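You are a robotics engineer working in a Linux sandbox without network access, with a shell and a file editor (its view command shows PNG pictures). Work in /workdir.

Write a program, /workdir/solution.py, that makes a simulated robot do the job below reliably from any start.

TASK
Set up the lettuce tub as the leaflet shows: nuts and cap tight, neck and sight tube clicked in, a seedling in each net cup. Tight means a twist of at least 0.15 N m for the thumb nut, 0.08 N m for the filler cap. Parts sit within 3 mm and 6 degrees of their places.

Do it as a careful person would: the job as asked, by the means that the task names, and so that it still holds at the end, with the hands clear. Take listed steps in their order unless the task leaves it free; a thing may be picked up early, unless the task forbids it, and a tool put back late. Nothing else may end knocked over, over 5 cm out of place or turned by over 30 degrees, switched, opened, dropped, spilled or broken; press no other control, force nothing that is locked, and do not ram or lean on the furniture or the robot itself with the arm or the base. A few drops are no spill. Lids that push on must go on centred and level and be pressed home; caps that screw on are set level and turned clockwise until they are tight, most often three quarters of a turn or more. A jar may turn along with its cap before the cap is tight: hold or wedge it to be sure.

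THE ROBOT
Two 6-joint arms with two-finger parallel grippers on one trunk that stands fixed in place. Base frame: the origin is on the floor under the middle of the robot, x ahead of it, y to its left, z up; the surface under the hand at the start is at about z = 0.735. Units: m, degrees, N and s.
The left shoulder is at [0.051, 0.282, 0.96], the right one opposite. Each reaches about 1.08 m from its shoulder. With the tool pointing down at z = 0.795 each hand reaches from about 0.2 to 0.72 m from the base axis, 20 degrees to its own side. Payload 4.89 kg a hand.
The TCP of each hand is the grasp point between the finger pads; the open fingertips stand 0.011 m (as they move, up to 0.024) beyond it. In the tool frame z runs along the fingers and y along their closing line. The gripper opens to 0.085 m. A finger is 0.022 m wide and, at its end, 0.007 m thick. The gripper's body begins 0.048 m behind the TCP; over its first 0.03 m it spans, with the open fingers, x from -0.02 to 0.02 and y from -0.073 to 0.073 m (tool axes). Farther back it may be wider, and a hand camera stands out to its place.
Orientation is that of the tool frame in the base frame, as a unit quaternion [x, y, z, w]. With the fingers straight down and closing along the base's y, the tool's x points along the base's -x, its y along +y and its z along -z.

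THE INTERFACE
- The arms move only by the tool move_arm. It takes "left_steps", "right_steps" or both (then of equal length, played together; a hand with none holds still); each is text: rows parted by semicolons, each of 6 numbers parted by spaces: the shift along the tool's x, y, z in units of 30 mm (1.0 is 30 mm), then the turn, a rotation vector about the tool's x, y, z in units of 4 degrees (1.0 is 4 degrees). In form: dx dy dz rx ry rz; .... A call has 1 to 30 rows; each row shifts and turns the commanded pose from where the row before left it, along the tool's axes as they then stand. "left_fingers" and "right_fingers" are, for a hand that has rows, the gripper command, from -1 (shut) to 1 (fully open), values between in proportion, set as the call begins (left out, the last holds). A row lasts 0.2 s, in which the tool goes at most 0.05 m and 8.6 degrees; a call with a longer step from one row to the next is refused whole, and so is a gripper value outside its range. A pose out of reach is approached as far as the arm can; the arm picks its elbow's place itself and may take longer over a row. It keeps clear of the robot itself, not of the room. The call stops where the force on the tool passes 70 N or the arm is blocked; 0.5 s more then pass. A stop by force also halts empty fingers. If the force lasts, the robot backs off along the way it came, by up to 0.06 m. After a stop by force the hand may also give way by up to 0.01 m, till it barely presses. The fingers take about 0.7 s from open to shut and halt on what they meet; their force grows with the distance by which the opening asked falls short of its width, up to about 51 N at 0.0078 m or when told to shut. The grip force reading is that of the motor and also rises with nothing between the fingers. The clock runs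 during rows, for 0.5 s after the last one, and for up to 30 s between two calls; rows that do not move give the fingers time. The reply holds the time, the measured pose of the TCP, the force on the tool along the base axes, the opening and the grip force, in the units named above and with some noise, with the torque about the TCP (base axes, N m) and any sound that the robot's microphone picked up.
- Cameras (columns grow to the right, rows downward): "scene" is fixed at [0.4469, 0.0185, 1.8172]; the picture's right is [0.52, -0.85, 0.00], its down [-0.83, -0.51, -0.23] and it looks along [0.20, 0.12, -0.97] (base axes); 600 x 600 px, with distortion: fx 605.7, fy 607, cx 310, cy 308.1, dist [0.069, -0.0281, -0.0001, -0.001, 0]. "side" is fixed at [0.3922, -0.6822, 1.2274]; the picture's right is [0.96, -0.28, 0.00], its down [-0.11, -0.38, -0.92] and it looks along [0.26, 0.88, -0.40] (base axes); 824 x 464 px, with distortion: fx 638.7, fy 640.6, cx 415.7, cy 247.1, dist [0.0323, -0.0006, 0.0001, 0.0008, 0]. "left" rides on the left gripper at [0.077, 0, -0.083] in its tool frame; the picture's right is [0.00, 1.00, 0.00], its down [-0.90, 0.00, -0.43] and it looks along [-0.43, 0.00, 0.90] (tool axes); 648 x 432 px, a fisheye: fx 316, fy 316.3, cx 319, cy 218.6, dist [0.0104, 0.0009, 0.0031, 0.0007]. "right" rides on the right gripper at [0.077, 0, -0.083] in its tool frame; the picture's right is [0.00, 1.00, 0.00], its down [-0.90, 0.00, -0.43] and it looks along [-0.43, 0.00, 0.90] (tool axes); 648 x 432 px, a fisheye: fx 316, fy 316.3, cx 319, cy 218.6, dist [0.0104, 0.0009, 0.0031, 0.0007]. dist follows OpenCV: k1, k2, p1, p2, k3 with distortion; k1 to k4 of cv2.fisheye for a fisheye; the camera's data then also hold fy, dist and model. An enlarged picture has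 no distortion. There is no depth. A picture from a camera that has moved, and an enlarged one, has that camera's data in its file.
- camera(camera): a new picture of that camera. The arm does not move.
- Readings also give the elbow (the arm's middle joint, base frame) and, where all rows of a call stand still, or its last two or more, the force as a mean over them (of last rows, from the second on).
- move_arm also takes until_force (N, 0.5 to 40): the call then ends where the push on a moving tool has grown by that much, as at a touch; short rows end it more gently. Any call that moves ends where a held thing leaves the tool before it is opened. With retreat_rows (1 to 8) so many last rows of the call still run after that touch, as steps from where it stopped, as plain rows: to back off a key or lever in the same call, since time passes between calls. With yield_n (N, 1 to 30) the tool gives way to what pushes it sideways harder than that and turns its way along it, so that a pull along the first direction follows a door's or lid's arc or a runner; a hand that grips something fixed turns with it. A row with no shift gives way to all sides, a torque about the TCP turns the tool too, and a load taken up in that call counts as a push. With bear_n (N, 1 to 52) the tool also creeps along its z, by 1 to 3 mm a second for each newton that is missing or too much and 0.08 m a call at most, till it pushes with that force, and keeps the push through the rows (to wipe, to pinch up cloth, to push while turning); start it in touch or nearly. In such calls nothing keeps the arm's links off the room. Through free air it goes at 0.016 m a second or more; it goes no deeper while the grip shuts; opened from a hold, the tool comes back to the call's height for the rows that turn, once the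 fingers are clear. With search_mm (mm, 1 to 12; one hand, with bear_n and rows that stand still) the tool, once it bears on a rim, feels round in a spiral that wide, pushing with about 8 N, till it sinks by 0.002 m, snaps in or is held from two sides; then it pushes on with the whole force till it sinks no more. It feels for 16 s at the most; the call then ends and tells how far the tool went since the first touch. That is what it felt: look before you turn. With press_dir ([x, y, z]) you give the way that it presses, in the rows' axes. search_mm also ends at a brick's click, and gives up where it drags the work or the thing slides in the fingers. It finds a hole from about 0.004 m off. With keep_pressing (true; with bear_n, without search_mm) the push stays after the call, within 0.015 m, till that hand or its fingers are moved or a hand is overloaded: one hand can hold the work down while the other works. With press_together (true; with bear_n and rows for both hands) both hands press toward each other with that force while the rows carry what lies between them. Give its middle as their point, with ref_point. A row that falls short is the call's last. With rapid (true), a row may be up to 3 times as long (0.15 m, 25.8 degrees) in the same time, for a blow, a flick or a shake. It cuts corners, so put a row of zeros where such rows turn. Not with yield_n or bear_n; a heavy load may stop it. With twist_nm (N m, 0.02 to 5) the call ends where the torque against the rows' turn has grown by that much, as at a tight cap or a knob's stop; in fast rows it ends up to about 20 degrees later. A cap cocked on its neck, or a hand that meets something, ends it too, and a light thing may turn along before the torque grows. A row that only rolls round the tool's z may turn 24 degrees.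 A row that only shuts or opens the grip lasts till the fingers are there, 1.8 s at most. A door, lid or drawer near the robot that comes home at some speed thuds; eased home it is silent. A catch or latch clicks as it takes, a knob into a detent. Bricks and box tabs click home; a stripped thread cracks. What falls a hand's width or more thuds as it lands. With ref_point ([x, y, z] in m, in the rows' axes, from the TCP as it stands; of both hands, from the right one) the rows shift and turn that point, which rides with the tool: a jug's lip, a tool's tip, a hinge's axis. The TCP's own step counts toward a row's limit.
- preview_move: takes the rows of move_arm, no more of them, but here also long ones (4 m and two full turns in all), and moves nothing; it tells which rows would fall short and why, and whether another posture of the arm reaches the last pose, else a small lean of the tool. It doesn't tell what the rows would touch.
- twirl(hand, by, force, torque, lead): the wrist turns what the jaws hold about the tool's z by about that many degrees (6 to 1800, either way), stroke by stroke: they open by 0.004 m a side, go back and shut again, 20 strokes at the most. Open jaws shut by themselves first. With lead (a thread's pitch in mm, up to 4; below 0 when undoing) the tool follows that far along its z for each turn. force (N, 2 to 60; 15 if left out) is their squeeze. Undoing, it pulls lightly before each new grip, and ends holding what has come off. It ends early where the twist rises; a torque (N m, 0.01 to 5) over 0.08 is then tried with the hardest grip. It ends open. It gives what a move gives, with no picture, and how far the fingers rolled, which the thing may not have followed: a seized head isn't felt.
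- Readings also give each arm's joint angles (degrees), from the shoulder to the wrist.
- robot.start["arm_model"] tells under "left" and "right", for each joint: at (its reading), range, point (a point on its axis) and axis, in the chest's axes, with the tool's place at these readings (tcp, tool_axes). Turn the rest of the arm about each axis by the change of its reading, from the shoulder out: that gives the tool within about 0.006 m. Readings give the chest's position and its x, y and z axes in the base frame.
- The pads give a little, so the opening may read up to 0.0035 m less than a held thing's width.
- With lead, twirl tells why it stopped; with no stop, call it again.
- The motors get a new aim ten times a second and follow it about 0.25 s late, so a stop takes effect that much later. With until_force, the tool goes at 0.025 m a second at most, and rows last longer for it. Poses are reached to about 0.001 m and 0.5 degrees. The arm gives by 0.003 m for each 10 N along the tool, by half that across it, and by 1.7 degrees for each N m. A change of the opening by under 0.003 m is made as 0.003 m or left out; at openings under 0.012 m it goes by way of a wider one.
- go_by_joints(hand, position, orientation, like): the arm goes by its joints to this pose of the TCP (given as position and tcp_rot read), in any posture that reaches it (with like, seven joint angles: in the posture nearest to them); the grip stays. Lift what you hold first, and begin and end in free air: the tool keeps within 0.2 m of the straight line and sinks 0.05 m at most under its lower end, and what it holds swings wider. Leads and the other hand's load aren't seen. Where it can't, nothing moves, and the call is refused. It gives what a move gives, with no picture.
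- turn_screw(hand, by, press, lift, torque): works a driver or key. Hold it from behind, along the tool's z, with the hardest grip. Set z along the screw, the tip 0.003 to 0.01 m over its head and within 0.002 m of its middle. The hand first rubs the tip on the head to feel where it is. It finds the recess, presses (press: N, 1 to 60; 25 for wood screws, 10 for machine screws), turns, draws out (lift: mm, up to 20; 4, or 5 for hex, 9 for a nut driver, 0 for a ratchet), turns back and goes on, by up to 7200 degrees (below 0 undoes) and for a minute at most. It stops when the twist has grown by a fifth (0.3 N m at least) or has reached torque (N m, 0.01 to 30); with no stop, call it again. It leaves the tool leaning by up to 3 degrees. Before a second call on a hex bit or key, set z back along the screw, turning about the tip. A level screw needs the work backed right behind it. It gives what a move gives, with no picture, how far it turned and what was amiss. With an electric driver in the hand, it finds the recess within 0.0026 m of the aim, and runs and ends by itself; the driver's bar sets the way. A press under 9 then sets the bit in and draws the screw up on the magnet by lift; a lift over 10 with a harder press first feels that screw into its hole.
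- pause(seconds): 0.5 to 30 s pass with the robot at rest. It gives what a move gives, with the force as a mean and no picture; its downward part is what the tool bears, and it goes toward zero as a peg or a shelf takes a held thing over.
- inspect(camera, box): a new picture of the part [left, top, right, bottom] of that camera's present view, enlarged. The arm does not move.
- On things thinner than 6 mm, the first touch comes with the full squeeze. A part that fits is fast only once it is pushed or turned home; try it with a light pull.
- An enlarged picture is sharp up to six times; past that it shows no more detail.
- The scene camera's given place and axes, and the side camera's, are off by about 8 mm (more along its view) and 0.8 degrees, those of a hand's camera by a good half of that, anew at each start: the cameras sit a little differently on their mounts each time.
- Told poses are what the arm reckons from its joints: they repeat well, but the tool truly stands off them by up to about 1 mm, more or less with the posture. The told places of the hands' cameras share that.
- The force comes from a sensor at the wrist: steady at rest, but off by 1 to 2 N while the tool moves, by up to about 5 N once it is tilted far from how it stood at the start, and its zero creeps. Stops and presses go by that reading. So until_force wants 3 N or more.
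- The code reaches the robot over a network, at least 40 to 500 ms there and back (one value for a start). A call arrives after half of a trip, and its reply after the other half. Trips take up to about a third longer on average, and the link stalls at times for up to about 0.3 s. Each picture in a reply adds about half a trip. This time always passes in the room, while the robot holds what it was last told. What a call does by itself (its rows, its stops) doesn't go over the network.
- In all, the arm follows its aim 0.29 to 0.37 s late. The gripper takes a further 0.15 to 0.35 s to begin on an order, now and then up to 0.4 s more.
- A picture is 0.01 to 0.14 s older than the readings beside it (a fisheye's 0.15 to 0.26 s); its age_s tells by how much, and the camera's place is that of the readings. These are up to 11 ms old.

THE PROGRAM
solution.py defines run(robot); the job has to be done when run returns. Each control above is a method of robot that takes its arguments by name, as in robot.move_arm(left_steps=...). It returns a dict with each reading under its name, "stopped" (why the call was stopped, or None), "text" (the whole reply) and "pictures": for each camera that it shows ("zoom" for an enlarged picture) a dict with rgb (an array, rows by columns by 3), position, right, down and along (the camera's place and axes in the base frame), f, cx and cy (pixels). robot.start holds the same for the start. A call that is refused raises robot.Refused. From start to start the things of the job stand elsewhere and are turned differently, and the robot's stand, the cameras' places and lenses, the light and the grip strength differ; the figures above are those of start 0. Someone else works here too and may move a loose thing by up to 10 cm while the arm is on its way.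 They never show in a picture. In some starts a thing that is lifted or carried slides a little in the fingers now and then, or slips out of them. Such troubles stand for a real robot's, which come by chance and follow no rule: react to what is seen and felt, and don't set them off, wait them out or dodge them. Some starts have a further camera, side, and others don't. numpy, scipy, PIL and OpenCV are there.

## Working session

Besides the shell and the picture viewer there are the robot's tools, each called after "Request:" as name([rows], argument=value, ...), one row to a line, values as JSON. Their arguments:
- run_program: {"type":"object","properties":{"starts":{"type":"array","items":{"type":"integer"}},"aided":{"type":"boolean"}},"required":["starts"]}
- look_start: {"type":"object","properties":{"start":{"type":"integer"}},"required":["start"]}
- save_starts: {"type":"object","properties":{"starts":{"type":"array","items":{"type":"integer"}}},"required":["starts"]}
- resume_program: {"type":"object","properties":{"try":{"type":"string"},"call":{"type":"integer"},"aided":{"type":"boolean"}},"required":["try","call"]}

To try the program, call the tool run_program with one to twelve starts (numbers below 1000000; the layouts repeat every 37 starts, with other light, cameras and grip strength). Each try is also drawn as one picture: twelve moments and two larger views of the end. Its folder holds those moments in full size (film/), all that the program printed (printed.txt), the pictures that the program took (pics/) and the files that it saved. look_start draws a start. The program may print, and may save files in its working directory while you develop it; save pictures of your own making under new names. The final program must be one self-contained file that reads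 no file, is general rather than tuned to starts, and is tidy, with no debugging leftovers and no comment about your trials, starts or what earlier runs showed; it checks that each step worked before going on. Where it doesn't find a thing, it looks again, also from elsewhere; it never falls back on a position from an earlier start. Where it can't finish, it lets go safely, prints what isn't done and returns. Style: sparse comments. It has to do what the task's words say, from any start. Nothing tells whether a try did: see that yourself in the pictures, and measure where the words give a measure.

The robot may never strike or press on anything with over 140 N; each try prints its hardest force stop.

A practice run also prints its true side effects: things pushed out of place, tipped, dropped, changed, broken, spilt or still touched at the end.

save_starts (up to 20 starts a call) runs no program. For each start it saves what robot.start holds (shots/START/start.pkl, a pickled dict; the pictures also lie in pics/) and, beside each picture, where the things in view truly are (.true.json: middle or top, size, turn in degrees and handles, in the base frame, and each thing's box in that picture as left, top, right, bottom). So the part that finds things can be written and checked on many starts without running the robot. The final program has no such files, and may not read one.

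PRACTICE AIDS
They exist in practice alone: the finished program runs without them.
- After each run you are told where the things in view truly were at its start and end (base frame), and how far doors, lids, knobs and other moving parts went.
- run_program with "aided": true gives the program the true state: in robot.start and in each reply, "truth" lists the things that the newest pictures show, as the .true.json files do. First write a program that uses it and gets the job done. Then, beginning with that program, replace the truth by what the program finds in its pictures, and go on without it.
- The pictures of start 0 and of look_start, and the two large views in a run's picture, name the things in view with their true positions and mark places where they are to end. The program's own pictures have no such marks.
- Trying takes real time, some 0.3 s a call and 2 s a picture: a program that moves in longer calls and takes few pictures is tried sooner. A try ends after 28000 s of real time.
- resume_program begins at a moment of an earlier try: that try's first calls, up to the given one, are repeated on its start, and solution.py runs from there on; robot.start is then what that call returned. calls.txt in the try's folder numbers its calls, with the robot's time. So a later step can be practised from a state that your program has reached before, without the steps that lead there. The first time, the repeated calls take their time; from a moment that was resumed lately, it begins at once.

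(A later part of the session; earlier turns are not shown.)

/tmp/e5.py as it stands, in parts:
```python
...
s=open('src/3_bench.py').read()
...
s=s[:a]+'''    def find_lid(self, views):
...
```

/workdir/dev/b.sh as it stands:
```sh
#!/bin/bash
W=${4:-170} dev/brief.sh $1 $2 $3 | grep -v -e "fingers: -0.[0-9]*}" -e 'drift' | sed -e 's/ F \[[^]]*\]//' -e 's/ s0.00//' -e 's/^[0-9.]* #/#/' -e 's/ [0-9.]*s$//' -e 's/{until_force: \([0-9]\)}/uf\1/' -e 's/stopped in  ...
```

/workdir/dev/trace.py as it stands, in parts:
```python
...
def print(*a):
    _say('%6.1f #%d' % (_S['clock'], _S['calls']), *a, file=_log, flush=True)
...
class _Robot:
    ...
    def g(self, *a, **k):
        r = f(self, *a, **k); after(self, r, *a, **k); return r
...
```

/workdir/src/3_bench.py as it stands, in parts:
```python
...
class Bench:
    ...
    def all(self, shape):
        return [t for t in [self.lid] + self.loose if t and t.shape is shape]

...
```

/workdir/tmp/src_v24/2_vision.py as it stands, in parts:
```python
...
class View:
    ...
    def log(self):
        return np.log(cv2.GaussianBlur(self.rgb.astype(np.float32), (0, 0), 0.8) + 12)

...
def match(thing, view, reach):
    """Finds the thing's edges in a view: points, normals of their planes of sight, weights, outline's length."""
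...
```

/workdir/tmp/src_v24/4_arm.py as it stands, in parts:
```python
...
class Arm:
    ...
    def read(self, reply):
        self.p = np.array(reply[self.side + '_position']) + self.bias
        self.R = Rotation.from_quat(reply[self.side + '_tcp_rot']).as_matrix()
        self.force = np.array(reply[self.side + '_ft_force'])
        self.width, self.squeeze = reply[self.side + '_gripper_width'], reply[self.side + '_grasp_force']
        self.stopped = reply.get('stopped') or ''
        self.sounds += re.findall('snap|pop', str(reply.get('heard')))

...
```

```bash
cd /workdir; for s in 37 39 41 43 45 47; do echo == $s; grep -v '^        ' runs/024_start$s/log.txt | grep -e Trying -e 'end:' -e Stopped -e Error -e DROPPED -e FAILED -e OFFSET | cut -c1-150 | head -30; grep -o "HEARD.*" runs/024_start$s/log.txt | cut -c1-60 | sort | uniq -c; done
```

```text
== 37
  92.9 #52 DROPPED float 4 18 [ -80.1 -208.9   83.8]
  94.4 #53 Trying again: the hand did not arrive (dropped: the held thing left the tool).
 877.4 #273 OFFSET [-2.39 -0.75  0.  ]
1142.5 #358 DROPPED net cup 8 24 [-123.1 -246.3   57.8]
1144.0 #359 Trying again: the hand did not arrive (dropped: the held thing left the tool).
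1422.9 #508 DROPPED seedling 18 20 [ 47.2 -33.6  70.3]
1424.2 #509 Trying again: the hand did not arrive (dropped: the held thing left the tool).
1459.4 #530 DROPPED seedling 4 25 [ 152.6 -213.1   74.1]
1460.9 #531 Trying again: the hand did not arrive (dropped: the held thing left the tool).
1605.9 #612 end: real 2707 s, cpu 69 s
      1 HEARD 'pop'
      3 HEARD 'snap'
      3 HEARD 'thud'
== 39
  82.8 #49 DROPPED float 7 22 [-191.3 -337.    74.5]
  84.2 #50 Trying again: the hand did not arrive (dropped: the held thing left the tool).
 760.9 #238 Trying again: the grip missed the filler cap.
 820.0 #270 OFFSET [0.12 2.5  0.  ]
1008.9 #321 DROPPED net cup 8 23 [ -12.4 -191.5   78.2]
1010.1 #322 Trying again: the hand did not arrive (dropped: the held thing left the tool).
1304.3 #476 DROPPED seedling 3 17 [170.9 -34.   55. ]
1305.7 #477 Trying again: the hand did not arrive (dropped: the held thing left the tool).
1494.8 #588 DROPPED seedling 13 22 [ 15.8  47.4 134.9]
1496.2 #589 Trying again: the hand did not arrive (dropped: the held thing left the tool).
1594.6 #653 end: real 2616 s, cpu 72 s
      1 HEARD 'pop'
      3 HEARD 'snap'
      4 HEARD 'thud'
== 41
  88.4 #50 DROPPED float 13 21 [ -69.1 -130.3   75.1]
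  89.8 #51 Trying again: the hand did not arrive (dropped: the held thing left the tool).
 189.2 #106 Trying again: the float does not show in its place.
 273.3 #154 Trying again: the float does not show in its place.
 316.1 #180 Trying again: the float does not show in its place.
 367.1 #212 Trying again: the float does not show in its place.
 581.2 #323 Trying again: the float does not show in its place.
 691.9 #383 Trying again: the float does not show in its place.
 743.4 #413 Trying again: the float does not show in its place.
 743.4 #413 FAILED float the float could not be fitted
1408.0 #590 OFFSET [0.8  2.37 0.  ]
1756.8 #726 DROPPED net cup 8 24 [  93.1 -367.1   77.4]
1758.2 #727 Trying again: the hand did not arrive (dropped: the held thing left the tool).
1835.6 #771 DROPPED seedling 5 17 [169.1  36.2  74.5]
1837.0 #772 Trying again: the hand did not arrive (dropped: the held thing left the tool).
2026.7 #881 DROPPED seedling 17 24 [-46.2  27.8 133.1]
2028.0 #882 Trying again: the hand did not arrive (dropped: the held thing left the tool).
2087.0 #922 end: real 3057 s, cpu 112 s
      1 HEARD 'pop'
      3 HEARD 'snap'
      3 HEARD 'thud'
== 43
 189.2 #109 Trying again: the hand did not arrive (stopped in row 18 (left hand): the held thing left the tool; the commanded pose is now the measured
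 788.9 #249 OFFSET [ 2.27 -1.05  0.  ]
1422.6 #334 Trying again: the filler cap did not run down its thread.
1566.6 #416 Trying again: the hand did not arrive (stopped in row 1 (left hand): the held thing left the tool; the commanded pose is now the measured 
1643.9 #463 Trying again: the filler cap is no longer where it was.
1739.7 #522 Trying again: no filler cap is in sight.
1816.4 #570 Trying again: no filler cap is in sight.
1885.7 #612 Trying again: no filler cap is in sight.
1983.5 #673 Trying again: no filler cap is in sight.
2062.0 #722 Trying again: no filler cap is in sight.
2062.0 #722 FAILED filler cap the filler cap could not be fitted
2193.2 #797 Trying again: the grip missed the net cup.
2306.2 #860 DROPPED net cup 17 24 [-23.3 -52.5  77.4]
2307.5 #861 Trying again: the hand did not arrive (dropped: the held thing left the tool).
2449.7 #946 DROPPED seedling 10 17 [ 88.7 -57.6  75.5]
2451.0 #947 Trying again: the hand did not arrive (dropped: the held thing left the tool).
2557.7 #1015 DROPPED seedling 6 23 [169.  175.1 135.4]
2559.0 #1016 Trying again: the hand did not arrive (dropped: the held thing left the tool).
2587.3 #1036 Trying again: the fingers met something at the seedling.
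2604.2 #1049 Trying again: no grip fits the seedling where it lies.
2640.5 #1071 Trying again: the seedling is no longer where it was.
2722.0 #1109 Trying again: the seedling is no longer where it was.
2747.4 #1126 Trying again: the fingers met something at the seedling.
3019.1 #1279 Trying again: the fingers met something at the seedling.
3135.2 #1349 Stopped: the neck or the sight tube has popped out. Not fitted: seedling.
3139.0 #1350 end: real 4784 s, cpu 157 s
      1 HEARD 'pop'
      2 HEARD 'snap'
      3 HEARD 'thud'
== 45
  91.7 #50 DROPPED float 8 19 [-128.4 -197.6   73.7]
  93.4 #51 Trying again: the hand did not arrive (dropped: the held thing left the tool).
 818.8 #246 OFFSET [0.71 2.4  0.  ]
1523.9 #330 Trying again: the filler cap did not run down its thread.
1836.7 #487 Trying again: the filler cap would not come to hand.
2131.9 #644 Trying again: the filler cap would not come to hand.
2433.7 #802 Trying again: the filler cap would not come to hand.
2754.3 #970 Trying again: the filler cap would not come to hand.
3049.7 #1128 Trying again: the filler cap would not come to hand.
3352.4 #1290 Trying again: the filler cap would not come to hand.
3661.6 #1450 Trying again: the filler cap would not come to hand.
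3661.6 #1450 FAILED filler cap the filler cap could not be fitted
3760.1 #1500 DROPPED net cup 4 21 [   1.8 -299.6   58.1]
3761.6 #1501 Trying again: the hand did not arrive (dropped: the held thing left the tool).
3949.0 #1597 Trying again: the seedling is no longer where it was.
4063.8 #1661 DROPPED seedling 10 25 [135.5  15.1  74.2]
4065.3 #1662 Trying again: the hand did not arrive (dropped: the held thing left the tool).
4197.8 #1733 DROPPED seedling 18 23 [-44.   25.   95.9]
4199.2 #1734 Trying again: the hand did not arrive (dropped: the held thing left the tool).
4316.0 #1787 Trying again: the fingers met something at the seedling.
4361.8 #1811 Trying again: the seedling is no longer where it was.
4385.4 #1826 Trying again: the seedling is no longer where it was.
4409.2 #1841 Trying again: the seedling is no longer where it was.
4433.0 #1856 Trying again: the seedling is no longer where it was.
4456.4 #1871 Trying again: the seedling is no longer where it was.
4480.2 #1886 Trying again: the seedling is no longer where it was.
4480.2 #1886 FAILED seedling the seedling could not be fitted
4494.1 #1894 Trying again: the seedling is no longer where it was.
4518.0 #1909 Trying again: the seedling is no longer where it was.
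4595.9 #1953 Trying again: the seedling is no longer where it was.
      1 HEARD 'pop'
      2 HEARD 'snap'
      2 HEARD 'thud'
== 47
  89.2 #53 DROPPED float 3 19 [-186.8 -230.7   54.3]
  90.8 #54 Trying again: the hand did not arrive (dropped: the held thing left the tool).
 844.5 #273 OFFSET [-1.61 -1.91  0.  ]
1170.3 #398 DROPPED net cup 14 25 [  78.3 -143.1   77.1]
1171.5 #399 Trying again: the hand did not arrive (dropped: the held thing left the tool).
1310.1 #481 DROPPED seedling 13 20 [64.2 28.4 73.8]
1311.5 #482 Trying again: the hand did not arrive (dropped: the held thing left the tool).
1388.9 #533 Trying again: the seedling did not go in.
1417.9 #553 Trying again: the seedling is no longer where it was.
1502.0 #607 Trying again: the seedling did not go in.
1689.6 #708 Trying again: the hand did not arrive (stopped in row 1 (left hand): the held thing left the tool; the commanded pose is now the measured 
1799.5 #772 DROPPED seedling 4 20 [-206.2  -58.6   65.5]
1800.9 #773 Trying again: the hand did not arrive (dropped: the held thing left the tool).
1855.1 #808 Trying again: the seedling is no longer where it was.
1874.0 #823 Trying again: the seedling is no longer where it was.
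1932.6 #858 Trying again: the seedling is no longer where it was.
2011.3 #904 Trying again: the seedling did not come up (stopped in row 4 (right hand): the held thing left the tool; the commanded pose is now the mea
2107.3 #962 end: real 3331 s, cpu 90 s
      2 HEARD 'snap'
      1 HEARD 'thud'
```

```bash
cd /workdir && cat dev/brief.sh; for a in "37 273 292" "39 270 290" "41 590 606" "47 273 285"; do set -- $a; echo == $1; awk -v a=$2 -v b=$3 '{for(i=1;i<=2;i++) if($i ~ /^#[0-9]+$/){n=substr($i,2)+0}} n>=a && n<=b' runs/024_start$1/log.txt | grep -v -e view -e adjusted | cut -c1-260 | sed 's/^ *//' | head -22; done
```

```text
#!/bin/bash
# brief.sh run [from_call to_call]: the log without plain moves
awk -v a=${2:-0} -v b=${3:-99999} '{ if (match($0,/#[0-9]+/)) n=substr($0,RSTART+1,RLENGTH-1)+0; if (n>=a && n<=b) print }' /workdir/runs/$1/log.txt | sed 's/ stops so far.*N//' | grep -v -e ' view [0-9]* bias' -e 'adjusted' -e 'align ' | grep -E -v "move [lr] [0-9]+ (\{'fingers': 1.0\})? ?\[.*g[0-9.]+ $" | sed -e 's/^ *//' -e 's/stopped in row \([0-9]*\) ([a-z]* hand): the force on the tool changed.*/TOUCH r\1/' -e 's/  */ /g' -e "s/'//g" | cut -c1-${W:-230}
== 37
877.4 #273 align lid 1.16 lid@[-0.8  1.2  5.5] t0 s0.00
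877.4 #273 OFFSET [-2.39 -0.75  0.  ]
#274 move r 3  [ 50.6 -98.4  61.9] F [-0.  0. -1.] w34.7 g37.7 
#275 move r 5 {'until_force': 4} [ 50.6 -98.2  52.8] F [-0.  1. -1.] w34.7 g37.9 
#276 move r 12 {'until_force': 4} [ 50.7 -98.1  50.2] F [-0.  1.  0.] w34.7 g38.2 stopped in row 7 (right hand): the force on the tool changed by as much as 
#277 move r 8 {'bear_n': 8} [ 50.7 -98.1  50. ] F [-3. -0. 10.] w34.7 g37.9 
#278 move r 8 {'bear_n': 8, 'search_mm': 3} [  53.7 -101.3   44.5] F [-0.  1. -0.] w34.0 g27.8 stopped in row 8 (right hand): it sank and bears again, or is held from two the right tool went since the first touch: [0.0031, -0.0032, -0.0054] HEARD 'pop'
#279 move r 1 {'fingers': 0.12} [  53.7 -101.3   44.4] F [-0.  0. -1.] w48.1 g0.0  HEARD 'snap'
#280 move r 3  [ 52.9 -98.3  44.5] F [-0.  0. -1.] w48.1 g0.1 
#281 twir r 1 {'by': 1800, 'lead': 2, 'force': 20, 'torque': 0.13} [ 52.2 -99.3  39.4] F [-1.  1. -1.] w50.8 g0.0  fingers rolled: 1050.0 strokes: 7
#282 twir r 1 {'by': 1800, 'lead': 2, 'force': 20, 'torque': 0.13} [ 52.3 -99.2  39.5] F [-1.  0. -0.] w50.8 g0.1 the twist at the wrist rose to the torque asked for fingers rolled: 19.0 strokes: 2
#283 move r 1 {'fingers': 0.12} [ 52.3 -99.2  39.6] F [-1.  0. -1.] w47.5 g0.1 
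#284 move r 5  [ 52.4 -99.5  99.6] F [-0.  0. -1.] w47.5 g0.1 
#285 move r 5 {'fingers': 1.0} [  72.7 -202.7  103.8] F [-0.  1. -1.] w85.1 g0.1 
#287 move r 9 {'fingers': 1.0} [  72.4 -203.   102.8] F [-1.  0. -1.] w85.1 g0.1 
1000.3 #288 examine cup@[  70.6 -202.   -70. ] t0 s0.92 -> cup@[  70.6 -202.   -70. ] t0 s0.92 [66, 67]
1000.3 #288 plan cup@[  70.6 -202.   -70. ] t0 s0.92 0 -> left lean 0 width 49 open 62 lack 0.0 cost 1.7 cup@[ 43.6  90.  -28.4] t0 s0.00 1.1s
#289 move r 14 {'fingers': 1.0} [-286.3 -780.7  266.5] F [-1.  0. -1.] w85.1 g0.2 
#290 move l 14 {'fingers': 0.46} [  69.7 -202.4   43. ] F [-0. -0. -1.] w62.5 g0.0 
1009.7 #291 confirm cup@[  71.8 -202.9  -70. ] t0 s0.89 [ 1.2  -0.91 -0.  ] shows 1.00
#292 move l 3  [  72.5 -202.8   43.2] F [ 0. -0. -1.] w62.5 g0.0 
== 39
820.0 #270 align lid 1.08 lid@[-0.2 -1.8  5.7] t0 s0.00
820.0 #270 OFFSET [0.12 2.5  0.  ]
#271 move r 3  [ 52.6 -98.7  61.8] F [-0.  0. -1.] w34.9 g31.8 
#272 move r 5 {'until_force': 4} [ 52.8 -98.8  52.8] F [-1.  0.  0.] w34.9 g32.6 
#273 move r 3  [ 51.8 -99.6  53.7] F [-0.  1. -0.] w34.9 g32.1 
#274 move r 3  [ 52.4 -98.8  52.8] F [-0.  1. -0.] w34.9 g32.0 
#275 move r 12 {'until_force': 4} [ 52.7 -98.8  50.9] F [-0.  1. -0.] w34.9 g32.3 stopped in row 7 (right hand): the force on the tool changed by as much as 
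#276 move r 8 {'bear_n': 8} [ 52.9 -98.7  50.8] F [-0.  2.  8.] w34.9 g32.1 
#277 move r 8 {'bear_n': 8, 'search_mm': 3} [  51.7 -103.4   46. ] F [-1.  0.  0.] w34.9 g32.0 stopped in row 8 (right hand): it sank and bears again, or is held from two the right tool went since the first touch: [-0.0011, -0.0045, -0.0048] HEARD 'pop
#278 move r 1 {'fingers': 0.12} [  51.4 -103.1   46. ] F [-1.  0. -1.] w47.9 g0.1  HEARD 'snap'
#279 move r 3  [  53.  -101.6   44.7] F [-1.  0. -0.] w47.9 g0.0 
#280 twir r 1 {'by': 1800, 'lead': 2, 'force': 20, 'torque': 0.13} [  53.  -100.4   38.8] F [-1.  0. -0.] w51.5 g0.0  fingers rolled: 1060.0 strokes: 7
#281 twir r 1 {'by': 1800, 'lead': 2, 'force': 20, 'torque': 0.13} [  53.  -100.4   39.2] F [-1.  1.  0.] w51.5 g0.1 the twist at the wrist rose to the torque asked for fingers rolled: 9.0 strokes: 2
#282 move r 1 {'fingers': 0.12} [  52.9 -100.4   39.2] F [-1.  1.  0.] w47.5 g0.1 
#283 move r 4  [  52.9 -100.4   99. ] F [-1.  0. -0.] w47.5 g0.1 
#284 move r 5 {'fingers': 1.0} [  88.5 -214.5  103.7] F [-1.  1.  0.] w85.3 g0.1 
#286 move r 9 {'fingers': 1.0} [  87.7 -213.9  102.5] F [-1.  1. -0.] w85.3 g0.1 
944.0 #287 examine cup@[  88.2 -214.5  -70. ] t0 s0.92 -> cup@[  86.9 -214.7  -70. ] t0 s0.90 [64, 65]
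944.0 #287 plan cup@[  86.9 -214.7  -70. ] t0 s0.90 0 -> left lean 0 width 49 open 62 lack 0.0 cost 1.7 cup@[ 45.1  86.6 -28.4] t0 s0.00 1.1s
#288 move r 13 {'fingers': 1.0} [-283.3 -683.2  266.8] F [-0.  0. -0.] w85.3 g0.1 
#289 move l 14 {'fingers': 0.46} [  86.7 -213.8   44.9] F [-1. -0.  1.] w61.9 g0.0 
952.8 #290 confirm cup@[  87.2 -214.3  -70. ] t0 s0.87 [ 0.38  0.45 -0.  ] shows 1.00
== 41
1408.0 #590 align lid 1.28 lid@[1.  1.9 6. ] t0 s0.00
1408.0 #590 OFFSET [0.8  2.37 0.  ]
#591 move r 3  [ 54.  -95.3  63.8] F [-1. -0. -1.] w34.8 g30.1 
#592 move r 3  [ 54.1 -96.4  62.6] F [-1.  0. -1.] w34.8 g29.6 
#593 move r 3  [ 53.6 -95.4  63.7] F [-1.  0. -1.] w34.8 g30.2 
#594 move r 6 {'until_force': 4} [ 53.7 -95.7  52.8] F [-1.  1. -1.] w34.8 g30.5 
#595 move r 12 {'until_force': 4} [ 53.4 -95.4  50.5] F [-1.  0. -1.] w34.8 g30.2 stopped in row 5 (right hand): the force on the tool changed by as much as 
#596 move r 8 {'bear_n': 8} [ 53.7 -95.1  50.2] F [-2. -1.  8.] w34.8 g30.4 
#597 move r 8 {'bear_n': 8, 'search_mm': 3} [ 51.8 -97.7  45.5] F [ 0. -0. -0.] w34.8 g30.6 stopped in row 8 (right hand): it sank and bears again, or is held from two the right tool went since the first touch: [-0.0018, -0.0023, -0.0049]
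#598 twir r 1 {'by': 1800, 'lead': 2, 'force': 20, 'torque': 0.13} [ 51.5 -98.4  44.3] F [-1.  0. -2.] w34.8 g38.6 it has come off its thread and is still held fingers rolled: 241.0 strokes: 3 HEARD 'pop'
#599 move r 1 {'fingers': 0.12} [ 51.7 -98.6  44.3] F [-0. -0. -1.] w47.6 g0.1  HEARD 'snap'
#600 move r 7  [ 51.4 -98.5  84.7] F [-0.  1. -1.] w47.6 g0.0 
#601 move r 3 {'fingers': -1.0} [ 53.  -98.3  81.9] F [-2.  0. -1.] w0.0 g30.5 
#602 move r 12 {'until_force': 4} [ 53.  -98.4  55.9] F [-1.  1.  2.] w0.0 g28.9 
#603 move r 8 {'bear_n': 50} [ 53.3 -98.   55.2] F [-10.  -7.  49.] w0.0 g28.9 
#604 move r 3  [ 54.5 -97.5  55.7] F [2. 1. 3.] w0.0 g29.1 
#605 move r 1 {'fingers': 0.12} [ 54.4 -97.5  55.4] F [ 0.  0. -2.] w48.0 g0.1 
#606 move r 6 {'until_force': 4} [ 53.  -97.7  42.3] F [-0.  0. -1.] w48.0 g0.1 
== 47
844.5 #273 align lid 1.35 lid@[ 1.1 -1.5  5.5] t0 s0.00
844.5 #273 OFFSET [-1.61 -1.91  0.  ]
#274 move l 3  [  51.8 -103.7   61. ] F [-0. -1. -0.] w34.8 g49.3 
#275 move l 5 {'until_force': 4} [  51.6 -103.8   52.7] F [-1. -0.  0.] w34.8 g49.1 
#276 move l 12 {'until_force': 4} [  51.7 -103.9   49.9] F [-1. -0.  2.] w34.8 g49.4 stopped in row 6 (left hand): the force on the tool changed by as much as w
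#277 move l 8 {'bear_n': 8} [  52.1 -103.9   49.8] F [-2. -1.  8.] w34.8 g49.8 
#278 move l 8 {'bear_n': 8, 'search_mm': 3} [  52.4 -102.1   45.1] F [-2. -1.  1.] w34.8 g49.6 stopped in row 8 (left hand): it sank and bears again, or is held from two  the left tool went since the first touch: [0.0, 0.0017, -0.0048]
#279 twir l 1 {'by': 1800, 'lead': 2, 'force': 20, 'torque': 0.13} [  53.4 -102.2   37.2] F [-0. -1. -1.] w51.5 g0.1  fingers rolled: 1050.0 strokes: 7
#280 twir l 1 {'by': 1800, 'lead': 2, 'force': 20, 'torque': 0.13} [  53.4 -102.2   37.7] F [-1. -1. -1.] w52.0 g0.0 the twist at the wrist rose to the torque asked for fingers rolled: 26.0 strokes: 2
#281 move l 1 {'fingers': 0.12} [  53.4 -102.2   37.7] F [-1. -0. -1.] w48.1 g0.1 
#282 move l 5  [  53.  -102.    97.6] F [-1. -0. -1.] w48.1 g0.0 
#283 move l 4 {'fingers': 1.0} [  76.  -201.3  102.9] F [-1. -0. -1.] w85.3 g0.1 
#285 move l 9 {'fingers': 1.0} [  75.9 -201.   103.1] F [-1. -1. -0.] w85.3 g0.1 
```

```bash
cd /workdir && for a in "43 249 340" "45 246 334"; do set -- $a; echo == $1; awk -v a=$2 -v b=$3 '{for(i=1;i<=2;i++) if($i ~ /^#[0-9]+$/){n=substr($i,2)+0}} n>=a && n<=b' runs/024_start$1/log.txt | grep -e twir -e bear -e HEARD -e Trying | cut -c1-230 | sed 's/^ *//' | head -32; done
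```

```text
== 43
#256 move l 8 {'bear_n': 8} [ 56.1 -98.8  50. ] F [ 0. -2.  7.] w34.8 g41.8 
#257 move l 8 {'bear_n': 8, 'search_mm': 3} [  51.7 -100.1   45.4] F [-1. -1.  2.] w34.3 g40.1 stopped in row 8 (left hand): it sank and bears again, or is held from two  the left tool went since the first touch: [-0.0043,
#261 twir l 1 {'by': 1800, 'lead': 2, 'force': 20, 'torque': 0.13} [ 51.7 -97.8  45.5] F [ 0. -1.  2.] w34.3 g42.4 it has come off its thread and is still held fingers rolled: 225.0 strokes: 3 HEARD 'pop'
#266 move l 8 {'bear_n': 50} [ 54.4 -98.   55.3] F [-7.  4. 50.] w0.0 g32.5 
#270 twir l 1 {'by': 1800, 'lead': 2, 'force': 20, 'torque': 0.13} [ 53.  -97.6  43.5] F [ 0. -1. -1.] w50.8 g0.1  fingers rolled: 1010.0 strokes: 7
#275 move l 8 {'bear_n': 50} [ 53.4 -98.   52.8] F [-11.   4.  50.] w0.0 g33.2 
#279 twir l 1 {'by': 1800, 'lead': 2, 'force': 20, 'torque': 0.13} [ 53.2 -97.9  41.4] F [ 1.  0. -1.] w51.3 g0.1  fingers rolled: 900.0 strokes: 6
#284 move l 8 {'bear_n': 50} [ 53.2 -98.5  50.7] F [-10.   4.  50.] w0.0 g33.3 
#288 twir l 1 {'by': 1800, 'lead': 2, 'force': 20, 'torque': 0.13} [ 52.2 -97.2  41.3] F [ 1. -0.  0.] w51.3 g0.1  fingers rolled: 900.0 strokes: 6
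#293 move l 8 {'bear_n': 50} [ 53.3 -98.1  49.2] F [-10.   5.  50.] w0.0 g33.3 
#297 twir l 1 {'by': 1800, 'lead': 2, 'force': 20, 'torque': 0.13} [ 52.1 -97.5  41.6] F [ 1.  0. -0.] w51.3 g0.0  fingers rolled: 900.0 strokes: 6
#302 move l 8 {'bear_n': 50} [ 53.3 -98.   49.2] F [-12.   5.  49.] w0.0 g32.7 
#306 twir l 1 {'by': 1800, 'lead': 2, 'force': 20, 'torque': 0.13} [ 52.4 -97.3  41.8] F [ 0. -0. -1.] w51.3 g0.0  fingers rolled: 890.0 strokes: 6
#311 move l 8 {'bear_n': 50} [ 53.4 -97.7  49.2] F [-12.   4.  51.] w0.0 g32.8 
#315 twir l 1 {'by': 1800, 'lead': 2, 'force': 20, 'torque': 0.13} [ 52.4 -97.2  43. ] F [ 1.  0. -1.] w51.3 g0.0  fingers rolled: 900.0 strokes: 6
#320 move l 8 {'bear_n': 50} [ 53.8 -98.2  49.2] F [-8.  2. 50.] w0.0 g33.1 
#324 twir l 1 {'by': 1800, 'lead': 2, 'force': 20, 'torque': 0.13} [ 52.3 -98.1  43.8] F [ 0. -0. -0.] w50.8 g0.0  fingers rolled: 900.0 strokes: 6
#329 move l 8 {'bear_n': 50} [ 53.1 -98.3  49.3] F [-10.   2.  50.] w0.0 g33.1 
#333 twir l 1 {'by': -1800, 'lead': -2, 'force': 20} [ 53.4 -96.9  50.2] F [ 1. -1. -2.] w34.1 g42.7 it has come off its thread and is still held fingers rolled: -300.0 strokes: 2
1422.6 #334 Trying again: the filler cap did not run down its thread.
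== 45
#253 move r 8 {'bear_n': 8} [ 55.1 -98.   50.4] F [3. 1. 9.] w34.8 g27.4 
#254 move r 8 {'bear_n': 8, 'search_mm': 3} [ 55.7 -98.5  46.9] F [ 1. -0.  1.] w34.8 g26.9 stopped in row 8 (right hand): it sank and bears again, or is held from two the right tool went since the first touch: [0.0007, -0
#257 twir r 1 {'by': 1800, 'lead': 2, 'force': 20, 'torque': 0.13} [ 55.6 -99.9  45.8] F [ 1.  1. -0.] w51.6 g0.1  fingers rolled: 1050.0 strokes: 7
#262 move r 8 {'bear_n': 50} [  55.3 -100.6   57.1] F [-8. -6. 51.] w0.0 g29.8 
#266 twir r 1 {'by': 1800, 'lead': 2, 'force': 20, 'torque': 0.13} [  55.5 -100.1   43.7] F [1. 0. 1.] w51.6 g0.0  fingers rolled: 900.0 strokes: 6
#271 move r 8 {'bear_n': 50} [  54.7 -101.    55.2] F [-9. -6. 50.] w0.0 g29.9 
#275 twir r 1 {'by': 1800, 'lead': 2, 'force': 20, 'torque': 0.13} [  55.2 -101.1   41.9] F [1. 0. 0.] w51.6 g0.1  fingers rolled: 900.0 strokes: 6
#280 move r 8 {'bear_n': 50} [  54.5 -100.9   52.9] F [-8. -6. 50.] w0.0 g29.6 
#284 twir r 1 {'by': 1800, 'lead': 2, 'force': 20, 'torque': 0.13} [  55.9 -101.5   39.3] F [1. 0. 0.] w51.6 g0.0  fingers rolled: 900.0 strokes: 6
#289 move r 8 {'bear_n': 50} [  54.9 -101.4   50.7] F [-9. -6. 51.] w0.0 g29.5 
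#293 twir r 1 {'by': 1800, 'lead': 2, 'force': 20, 'torque': 0.13} [  55.9 -101.5   38.5] F [1. 1. 0.] w51.3 g0.0  fingers rolled: 900.0 strokes: 6
#298 move r 8 {'bear_n': 50} [  53.9 -101.2   49.4] F [-10.  -6.  50.] w0.0 g29.5 
#302 twir r 1 {'by': 1800, 'lead': 2, 'force': 20, 'torque': 0.13} [  55.7 -101.3   38.2] F [2. 1. 0.] w51.3 g0.0  fingers rolled: 900.0 strokes: 6
#307 move r 8 {'bear_n': 50} [  54.  -100.6   49.4] F [-8. -5. 51.] w0.0 g29.7 
#311 twir r 1 {'by': 1800, 'lead': 2, 'force': 20, 'torque': 0.13} [  54.4 -100.4   38.9] F [ 1.  0. -0.] w51.3 g0.1  fingers rolled: 900.0 strokes: 6
#316 move r 8 {'bear_n': 50} [  54.9 -100.7   49.7] F [-9. -6. 50.] w0.0 g29.9 
#320 twir r 1 {'by': 1800, 'lead': 2, 'force': 20, 'torque': 0.13} [  55.3 -100.3   39.6] F [ 1.  0. -1.] w51.3 g0.0  fingers rolled: 900.0 strokes: 6
#325 move r 8 {'bear_n': 50} [  54.4 -101.4   49.7] F [-6. -6. 49.] w0.0 g30.0 
#329 twir r 1 {'by': -1800, 'lead': -2, 'force': 20} [  53.  -100.6   46.3] F [2. 1. 0.] w34.5 g39.7 it has come off its thread and is still held fingers rolled: -300.0 strokes: 2
1523.9 #330 Trying again: the filler cap did not run down its thread.
```

```bash
cd /workdir && for f in runs/0{1[2-9],2[0-4]}_start*/log.txt; do n=$(grep -c "'lead': 2" $f); p=$(grep -c "HEARD.*pop" $f); c=$(grep -c "load cap" $f); [ $c -gt 0 ] && echo -n "$(echo $f | cut -d/ -f2 | sed 's/_start/:/') tw$n pop$p; "; done; echo
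```

```text
014:0 tw1 pop0; 014:1 tw2 pop0; 014:2 tw2 pop0; 018:4 tw2 pop0; 019:0 tw2 pop0; 019:1 tw2 pop0; 019:11 tw2 pop0; 019:5 tw1 pop2; 019:6 tw2 pop0; 019:7 tw2 pop0; 019:8 tw2 pop0; 019:9 tw2 pop1; 020:1 tw2 pop0; 020:10 tw2 pop0; 020:2 tw2 pop0; 020:3 tw2 pop0; 020:5 tw2 pop0; 020:8 tw2 pop0; 020:9 tw2 pop0; 022:13 tw2 pop0; 022:14 tw2 pop0; 022:15 tw2 pop0; 022:16 tw2 pop0; 022:17 tw2 pop0; 022:18 tw2 pop0; 022:19 tw2 pop0; 023:38 tw0 pop0; 023:40 tw0 pop0; 023:42 tw0 pop0; 023:49 tw0 pop0; 023:51 tw0 pop1; 023:53 tw0 pop0; 024:37 tw2 pop1; 024:39 tw2 pop1; 024:41 tw2 pop1; 024:43 tw8 pop1; 024:45 tw8 pop1; 024:47 tw2 pop0; 
```

```bash
cd /workdir && cat > dev/t_cap.py <<'EOF'
import re,sys,glob
for f in sorted(sum([glob.glob(f'runs/{p}_start*/log.txt') for p in sys.argv[1:]],[])):
    L=open(f).read().split('\n'); i=next((k for k,l in enumerate(L) if 'load cap' in l),None)
    if i is None: continue
    out=[re.search(r'load cap.*?(\[[^\]]*\]) t\d+ s\S+ (\[[^\]]*\]) (\[[^\]]*\])',L[i]).group(2)]; seq=[]
    for l in L[i+1:i+40]:
        if 'examine' in l: break
        m=re.match(r"\s*#\d+ (move|twir) ([lr]) \d+ (\{.*?\})? ?(\[[^\]]*\]) F (\[[^\]]*\]) w(\S+) g(\S+)(.*)",l)
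        if not m: continue
        o=m.group(3) or ''; kind='tw' if m.group(1)=='twir' else 'S' if 'search' in o else 'P' if 'bear' in o else 'uf' if 'until' in o else 'g' if 'fingers' in o else 'm'
        p=[float(x) for x in m.group(4)[1:-1].split()]; F=[int(float(x)) for x in m.group(5)[1:-1].split()]; h=re.findall(r"HEARD '(.*?)'",l)
        seq.append((kind,p,F,h,'stopped' in l,m.group(2)))
        if kind=='tw': break
    k=max([j for j,s in enumerate(seq) if s[0]=='uf' and s[1][2]<52 and all(t[0] not in('S','P','tw') for t in seq[:j])] or [0])
    print(f[5:8]+':'+f.split('start')[1].split('/')[0],seq[0][5],re.sub(r'\s+',' ',out[0]),' | '.join('%s %.1f %.1f %.1f%s%s'%(s[0],*s[1],' F%s'%s[2] if max(map(abs,s[2]))>2 else '',' '+s[3][0].upper() if s[3] else '') for s in seq[k:k+5] if s[0] not in 'g' or s[3]))
EOF
python3 dev/t_cap.py 018 019 020 022 023 024
```

```text
018:4 r [-0.8 -0.8 1.77] uf -205.8 -59.8 -48.3 | m -206.0 -60.2 11.2
019:0 r [ 1.24 -0.19 -2.47] uf -218.1 -244.6 -40.4 | m -217.7 -245.0 19.5
019:1 r [ 0.22 -0.58 0.07] uf 54.2 -101.3 45.2 | tw 54.5 -100.9 38.4
019:11 r [ 1.07 -0.47 -1.3 ] uf 51.7 -96.3 44.8 | tw 51.5 -96.5 38.9
019:5 r [ 0.07 -0.06 0.97] uf -206.2 120.4 -49.5 | m -206.0 120.6 10.4
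019:6 l [ 1.67 0.24 -2.45] uf 53.0 -100.5 44.0 | tw 53.1 -100.5 38.5
019:7 l [ 1.64 0.69 -1.48] uf 52.9 -101.9 44.4 | tw 52.3 -101.1 38.2
019:8 r [ 0.59 -0.3 -1.64] uf 53.1 -101.3 44.0 | tw 53.2 -101.0 36.9
019:9 l [ 1.51 0.22 -1.83] uf 52.7 -99.5 43.8 | tw 53.2 -99.5 37.7 POP
020:1 r [ 0.07 -0.51 0.48] uf 50.2 -100.4 50.1 | S 52.5 -101.0 44.8 | m 50.4 -100.5 44.8 | tw 52.8 -100.4 38.6
020:10 l [ 0.34 -0.1 -0.4 ] uf 52.9 -98.7 45.5 | tw 52.8 -99.4 38.1
020:2 r [ 0.64 -0.51 -0.57] uf 53.6 -98.4 50.0 | S 53.2 -98.6 45.3 | tw 54.0 -97.8 39.1
020:3 l [ 0.58 0.3 -1.03] uf 52.0 -98.1 45.1 | tw 52.5 -97.6 38.2
020:5 r [ 0.26 -0.44 0.17] uf 51.0 -103.6 49.3 | S 51.5 -101.6 44.1 | m 51.4 -103.7 44.9 | tw 51.7 -103.6 39.0
020:8 r [ 0.82 -0.44 -0.63] uf 53.4 -99.7 45.1 | tw 53.5 -100.4 37.8
020:9 l [-0.21 0.12 -1.14] uf 51.5 -103.4 50.9 | S 49.5 -102.4 45.8 | tw 49.9 -103.0 39.8
022:13 l [ 0.56 0.15 -0.81] uf 54.7 -99.0 44.6 | tw 55.0 -99.6 37.6
022:14 r [ 0.66 -0.96 -0.98] uf 52.2 -99.7 45.7 | tw 51.7 -99.2 39.0
022:15 r [ 1.04 -0.53 -0.46] uf 53.4 -101.2 46.0 | tw 52.3 -101.2 40.3
022:16 r [0.28 0.73 0.13] uf 52.2 -100.4 45.4 | tw 52.4 -100.6 39.1
022:17 r [0.6 0. 0.17] uf 52.9 -94.8 46.0 | tw 53.6 -95.2 40.0
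022:18 r [0.16 0.15 0.34] uf 52.4 -100.1 45.6 | tw 53.4 -100.6 39.3
022:19 r [ 0.41 -0.28 0.4 ] uf 54.0 -99.6 45.2 | tw 53.1 -100.5 39.4
023:38 l [ 0.38 0.32 -0.77] uf 53.8 -100.3 45.3 F[-2, 1, 5] | m 53.6 -100.3 102.8
023:40 l [-0.4 -0.31 1.37] m 55.3 -101.5 68.5 | m 55.4 -100.1 68.6 | uf 55.4 -100.0 59.8 | m 55.4 -100.2 58.6 | uf 55.4 -100.2 52.0
023:42 r [ 0.16 -0.4 -0.07] uf 51.7 -100.3 45.5 | m 51.5 -100.4 105.7
023:49 l [ 0.74 0.61 -0.29] uf 53.4 -100.4 45.4 | m 53.2 -100.5 105.5
023:51 r [ 0.45 -0.29 -0.58] uf 55.5 -98.8 48.6 | S 51.9 -97.6 46.2 F[-2, 1, 8] POP | m 51.5 -98.3 101.1
023:53 r [-0.08 0.1 0.15] uf 53.3 -99.8 45.3 | m 53.1 -99.9 104.8
024:37 r [ 0.79 0.48 -0.52] uf 50.7 -98.1 50.2 | P 50.7 -98.1 50.0 F[-3, 0, 10] | S 53.7 -101.3 44.5 POP | g 53.7 -101.3 44.4 SNAP | m 52.9 -98.3 44.5
024:39 r [-0.23 0.11 1.62] uf 52.7 -98.8 50.9 | P 52.9 -98.7 50.8 F[0, 2, 8] | S 51.7 -103.4 46.0 POP | g 51.4 -103.1 46.0 SNAP | m 53.0 -101.6 44.7
024:41 r [ 0.16 -0.3 0.34] uf 53.4 -95.4 50.5 | P 53.7 -95.1 50.2 F[-2, -1, 8] | S 51.8 -97.7 45.5 | tw 51.5 -98.4 44.3 POP
024:43 l [ 0.38 0.27 -0.49] uf 55.6 -98.8 50.7 | P 56.1 -98.8 50.0 F[0, -2, 7] | S 51.7 -100.1 45.4 | m 53.8 -97.8 45.3
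024:45 r [-0.21 0.31 0.93] uf 54.9 -98.2 50.6 | P 55.1 -98.0 50.4 F[3, 1, 9] | S 55.7 -98.5 46.9 POP | m 54.5 -100.7 45.4
024:47 l [ 0.4 0.33 -0.12] uf 51.7 -103.9 49.9 | P 52.1 -103.9 49.8 F[-2, -1, 8] | S 52.4 -102.1 45.1 | tw 53.4 -102.2 37.2
```

```bash
cd /workdir && dev/b.sh 024_start45 329 385 150 | head -40; dev/b.sh 024_start43 333 470 150 | head -50; grep -n " view " runs/024_start45/log.txt | awk '$2 ~ /#(24[0-9]|33[0-9]|34[0-9]|35[0-9])$/ {print $2,$4}' | tr '\n' ' '; echo; grep -n " view " runs/024_start43/log.txt | awk '$2 ~ /#(24[0-9]|33[0-9]|34[0-9]|41[0-9]|42[0-9])$/ {print $2,$4}' | tr '\n' ' '
```

```text
#329 twir r 1 {by: -1800, lead: -2, force: 20} [ 53. -100.6 46.3] w34.5 g39.7 it has come off its thread and is still held fingers rolled
#330 Trying again: the filler cap did not run down its thread.
#333 move r 14 uf3 [-264.6 -311.7 -37.3] w34.5 g24.2 TOUCH r5
#334 move r 1 {fingers: 0.12} [-264.7 -311.7 -37.3] w47.7 g0.1 
#341 examine cap@[-265.8 -309. -71.2] t25 s0.90 -> cap@[-267.7 -312.3 -66.5] t5 s1.00 [64, 65]
#341 plan cap@[-267.7 -312.3 -66.5] t5 s1.00 0 -> right lean 0 width 35 open 48 lack 0.0 cost 1.5 cap@[-205. -60. -79.] t0
#342 move r 5 {fingers: 0.12} [-265.4 -313. 14.3] w48.3 g0.1 
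#343 confirm cap@[-267.4 -312.5 -66.7] t2 s0.98 [-0.13 -0. -0.15] shows 1.00
#349 move r 15 uf3 [-204.4 -59.4 -40.3] w34.8 g23.0 TOUCH r7
#350 move r 1 {fingers: 0.12} [-204.4 -59.5 -40.3] w48.3 g0.1 
#355 examine cap@[-205. -60. -79.] t0 s1.00 -> cap@[-204.2 -60.1 -66.9] t7 s0.99 [67, 68]
#355 plan cap@[-204.2 -60.1 -66.9] t7 s0.99 0 -> right lean 0 width 35 open 48 lack 0.0 cost 1.5 cap@[-205. -150. -79.] t0
#356 move r 7 {fingers: 0.12} [-203.6 -57.1 13.7] w48.3 g0.0 
#357 confirm cap@[-204.7 -59.5 -67.5] t1 s0.98 [-0.26 -0.15 -0.56] shows 1.00
#363 move r 15 uf3 [-204.9 -150.2 -41. ] w34.8 g27.3 TOUCH r7
#364 move r 1 {fingers: 0.12} [-204.9 -150.2 -41. ] w48.0 g0.0 
#369 examine cap@[-205. -150. -79.] t0 s1.00 -> cap@[-204. -150.3 -53.8] t175 s0.98 [70, 71]
#369 plan cap@[-204. -150.3 -53.8] t175 s0.98 0 -> left lean -125 width 35 open 48 lack 0.0 cost 6.9 cap@[-208.8 -53.4 -61.6] t90
#371 move l 12 {fingers: 0.12} [-197.7 -136.7 3.7] w48.3 g0.1 
#372 confirm cap@[-204.9 -149.5 -53.5] t180 s1.00 [-0.35 0.36 0.28] shows 1.00
#380 move l 15 uf3 [-210.2 -51.9 -46.9] w34.8 g31.0 TOUCH r12
#381 move l 1 {fingers: 0.12} [-210.2 -51.9 -46.9] w48.0 g0.0 
#333 twir l 1 {by: -1800, lead: -2, force: 20} [ 53.4 -96.9 50.2] w34.1 g42.7 it has come off its thread and is still held fingers rol
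#334 Trying again: the filler cap did not run down its thread.
#337 move l 14 uf3 [-212.3 -224.5 -34.4] w34.1 g43.1 TOUCH r5
#338 move l 1 {fingers: 0.12} [-212.4 -224.5 -34.4] w48.0 g0.1 
#345 examine cap@[-208.4 -227.1 -79. ] t0 s0.74 -> cap@[-212.6 -226.1 -65.8] t16 s0.98 [63, 64]
#345 plan cap@[-212.6 -226.1 -65.8] t16 s0.98 0 -> left lean 0 width 35 open 48 lack 0.0 cost 1.6 cap@[-205. -60. -79.] t0
#346 move l 6 {fingers: 0.12} [-213.1 -219.5 14.5] w48.0 g0.1 
#347 confirm cap@[-212.9 -223.5 -65.3] t0 s1.00 [-0.05 0.59 0.79] shows 1.00
#353 move l 15 uf3 [-204.9 -59.9 -39.4] w34.3 g36.7 TOUCH r6
#354 move l 1 {fingers: 0.12} [-204.9 -59.9 -39.4] w48.0 g0.1 
#359 examine cap@[-205. -60. -79.] t0 s1.00 -> cap@[-204.8 -58.8 -66. ] t6 s0.98 [66, 67]
#359 plan cap@[-204.8 -58.8 -66. ] t6 s0.98 0 -> left lean 0 width 35 open 48 lack 0.0 cost 1.4 cap@[-205. -150. -79.] t0
#360 move l 6 {fingers: 0.12} [-204.4 -62. 14.6] w48.0 g0.2 
#361 confirm cap@[-205.1 -59.8 -67.1] t1 s1.00 [-0.22 -0.16 -1.03] shows 1.00
#370 move l 14 uf3 [-204.5 -150.8 -40.7] w34.3 g37.4 TOUCH r6
#371 move l 1 {fingers: 0.12} [-204.6 -150.7 -40.7] w48.0 g0.0 
#376 examine cap@[-205. -150. -79.] t0 s1.00 -> cap@[-205.2 -151.1 -66.5] t4 s1.00 [69, 70]
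#376 plan cap@[-205.2 -151.1 -66.5] t4 s1.00 0 -> left lean 0 width 35 open 48 lack 0.0 cost 1.4 cap@[-205. -60. -79.] t0
#377 move l 7 {fingers: 0.12} [-202.9 -149.9 14.8] w48.0 g0.1 
#378 confirm cap@[-204.7 -150.5 -64.5] t1 s0.98 [-0.01 0.31 1.96] shows 1.00
#388 move l 14 uf3 [-204. -61. -38.4] w34.8 g41.2 TOUCH r5
#389 move l 1 {fingers: 0.12} [-204.1 -61. -38.4] w47.5 g0.1 
#394 examine cap@[-205. -60. -79.] t0 s1.00 -> cap@[-204.9 -61. -52.9] t178 s0.99 [72, 73]
#394 plan cap@[-204.9 -61. -52.9] t178 s0.99 0 -> left lean -125 width 35 open 48 lack 0.0 cost 6.5 cap@[-205. -142.3 -61.6] t90
#395 move l 6 {fingers: 0.12} [-203.3 -75.9 4.6] w48.4 g0.1 
#396 confirm cap@[-204.7 -61.2 -53.4] t179 s1.00 [-0.01 -0.44 -0.57] shows 1.00
#402 move l 15 uf3 [-205.6 -140.2 -46.2] w34.3 g41.3 TOUCH r11
#403 move l 1 {fingers: 0.12} [-205.6 -140.2 -46.3] w48.4 g0.0 
#408 examine cap@[-205. -142.3 -61.6] t90 s1.00 -> cap@[-200.6 -156.5 -62. ] t86 s0.97 [75, 76]
#408 plan cap@[-200.6 -156.5 -62. ] t86 s0.97 0 -> left lean -32 width 35 open 48 lack 0.0 cost 4.7 cap@[-205. -60. -79.] t0
#409 move l 8 {fingers: 0.12} [-201.7 -130.8 7. ] w48.4 g0.0 
#410 confirm cap@[-200.5 -156.4 -62. ] t85 s0.92 [0.11 0.15 0.15] shows 1.00
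#416 move l 17 [-201.7 -127. -22.5] w27.9 g0.1 the held thing left the tool; the commanded p
#416 Trying again: the hand did not arrive (the held thing left the tool; the commanded pose is now the measured 
#418 move l 1 {fingers: 0.12} [-202.1 -126.9 27.6] w48.0 g0.0 
#460 examine cap@[-284.3 -337.4 -61. ] t90 s0.46 -> cap@[-285.4 -347.9 -79. ] t0 s0.52 [95, 96]
#460 plan cap@[-285.4 -347.9 -79. ] t0 s0.52 0 -> left lean 0 width 35 open 48 lack 0.0 cost 1.8 cap@[ 53. -97.9 12.8] t0
#462 move l 15 {fingers: 0.12} [-284.8 -346.7 1.2] w48.0 g0.1 
#463 confirm cap@[-285.5 -347.3 -79. ] t0 s0.19 [-0.05 0.52 0. ] shows 1.00
#463 Trying again: the filler cap is no longer where it was.
#464 move l 1 {fingers: 0.12} [-285.1 -346.9 1.5] w48.0 g0.0 
#246 62 #337 63 #339 64 #341 65 #343 66 #353 67 #355 68 #357 69 
#240 58 #242 59 #244 60 #249 61 #341 62 #343 63 #345 64 #347 65 #410 77 #421 78 #423 79 #425 80 #427 81 #429 82 
```

```bash
cd /workdir && python3 dev/show.py 024_start45 h40 62 64 65 66 67 024_start43 61 63 64 76 77; ls runs/024_start45/film | head -20; cat runs/024_start45/calls.txt | sed -n 250,262p | cut -c1-160
```

```text
00_0s.png
01_51s.png
02_141s.png
03_232s.png
04_619s.png
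05_1080s.png
06_1749s.png
07_2151s.png
08_2646s.png
09_3253s.png
10_4436s.png
11_5040s.png
250 825.7 s move_arm
251 827.1 s move_arm
252 829.3 s move_arm
253 831.8 s move_arm
254 842.1 s move_arm
255 843.6 s move_arm
256 845.1 s move_arm
257 914.8 s twirl
258 916.5 s move_arm
259 918.8 s move_arm
260 920.9 s move_arm
261 923.9 s move_arm
262 926.4 s move_arm
```

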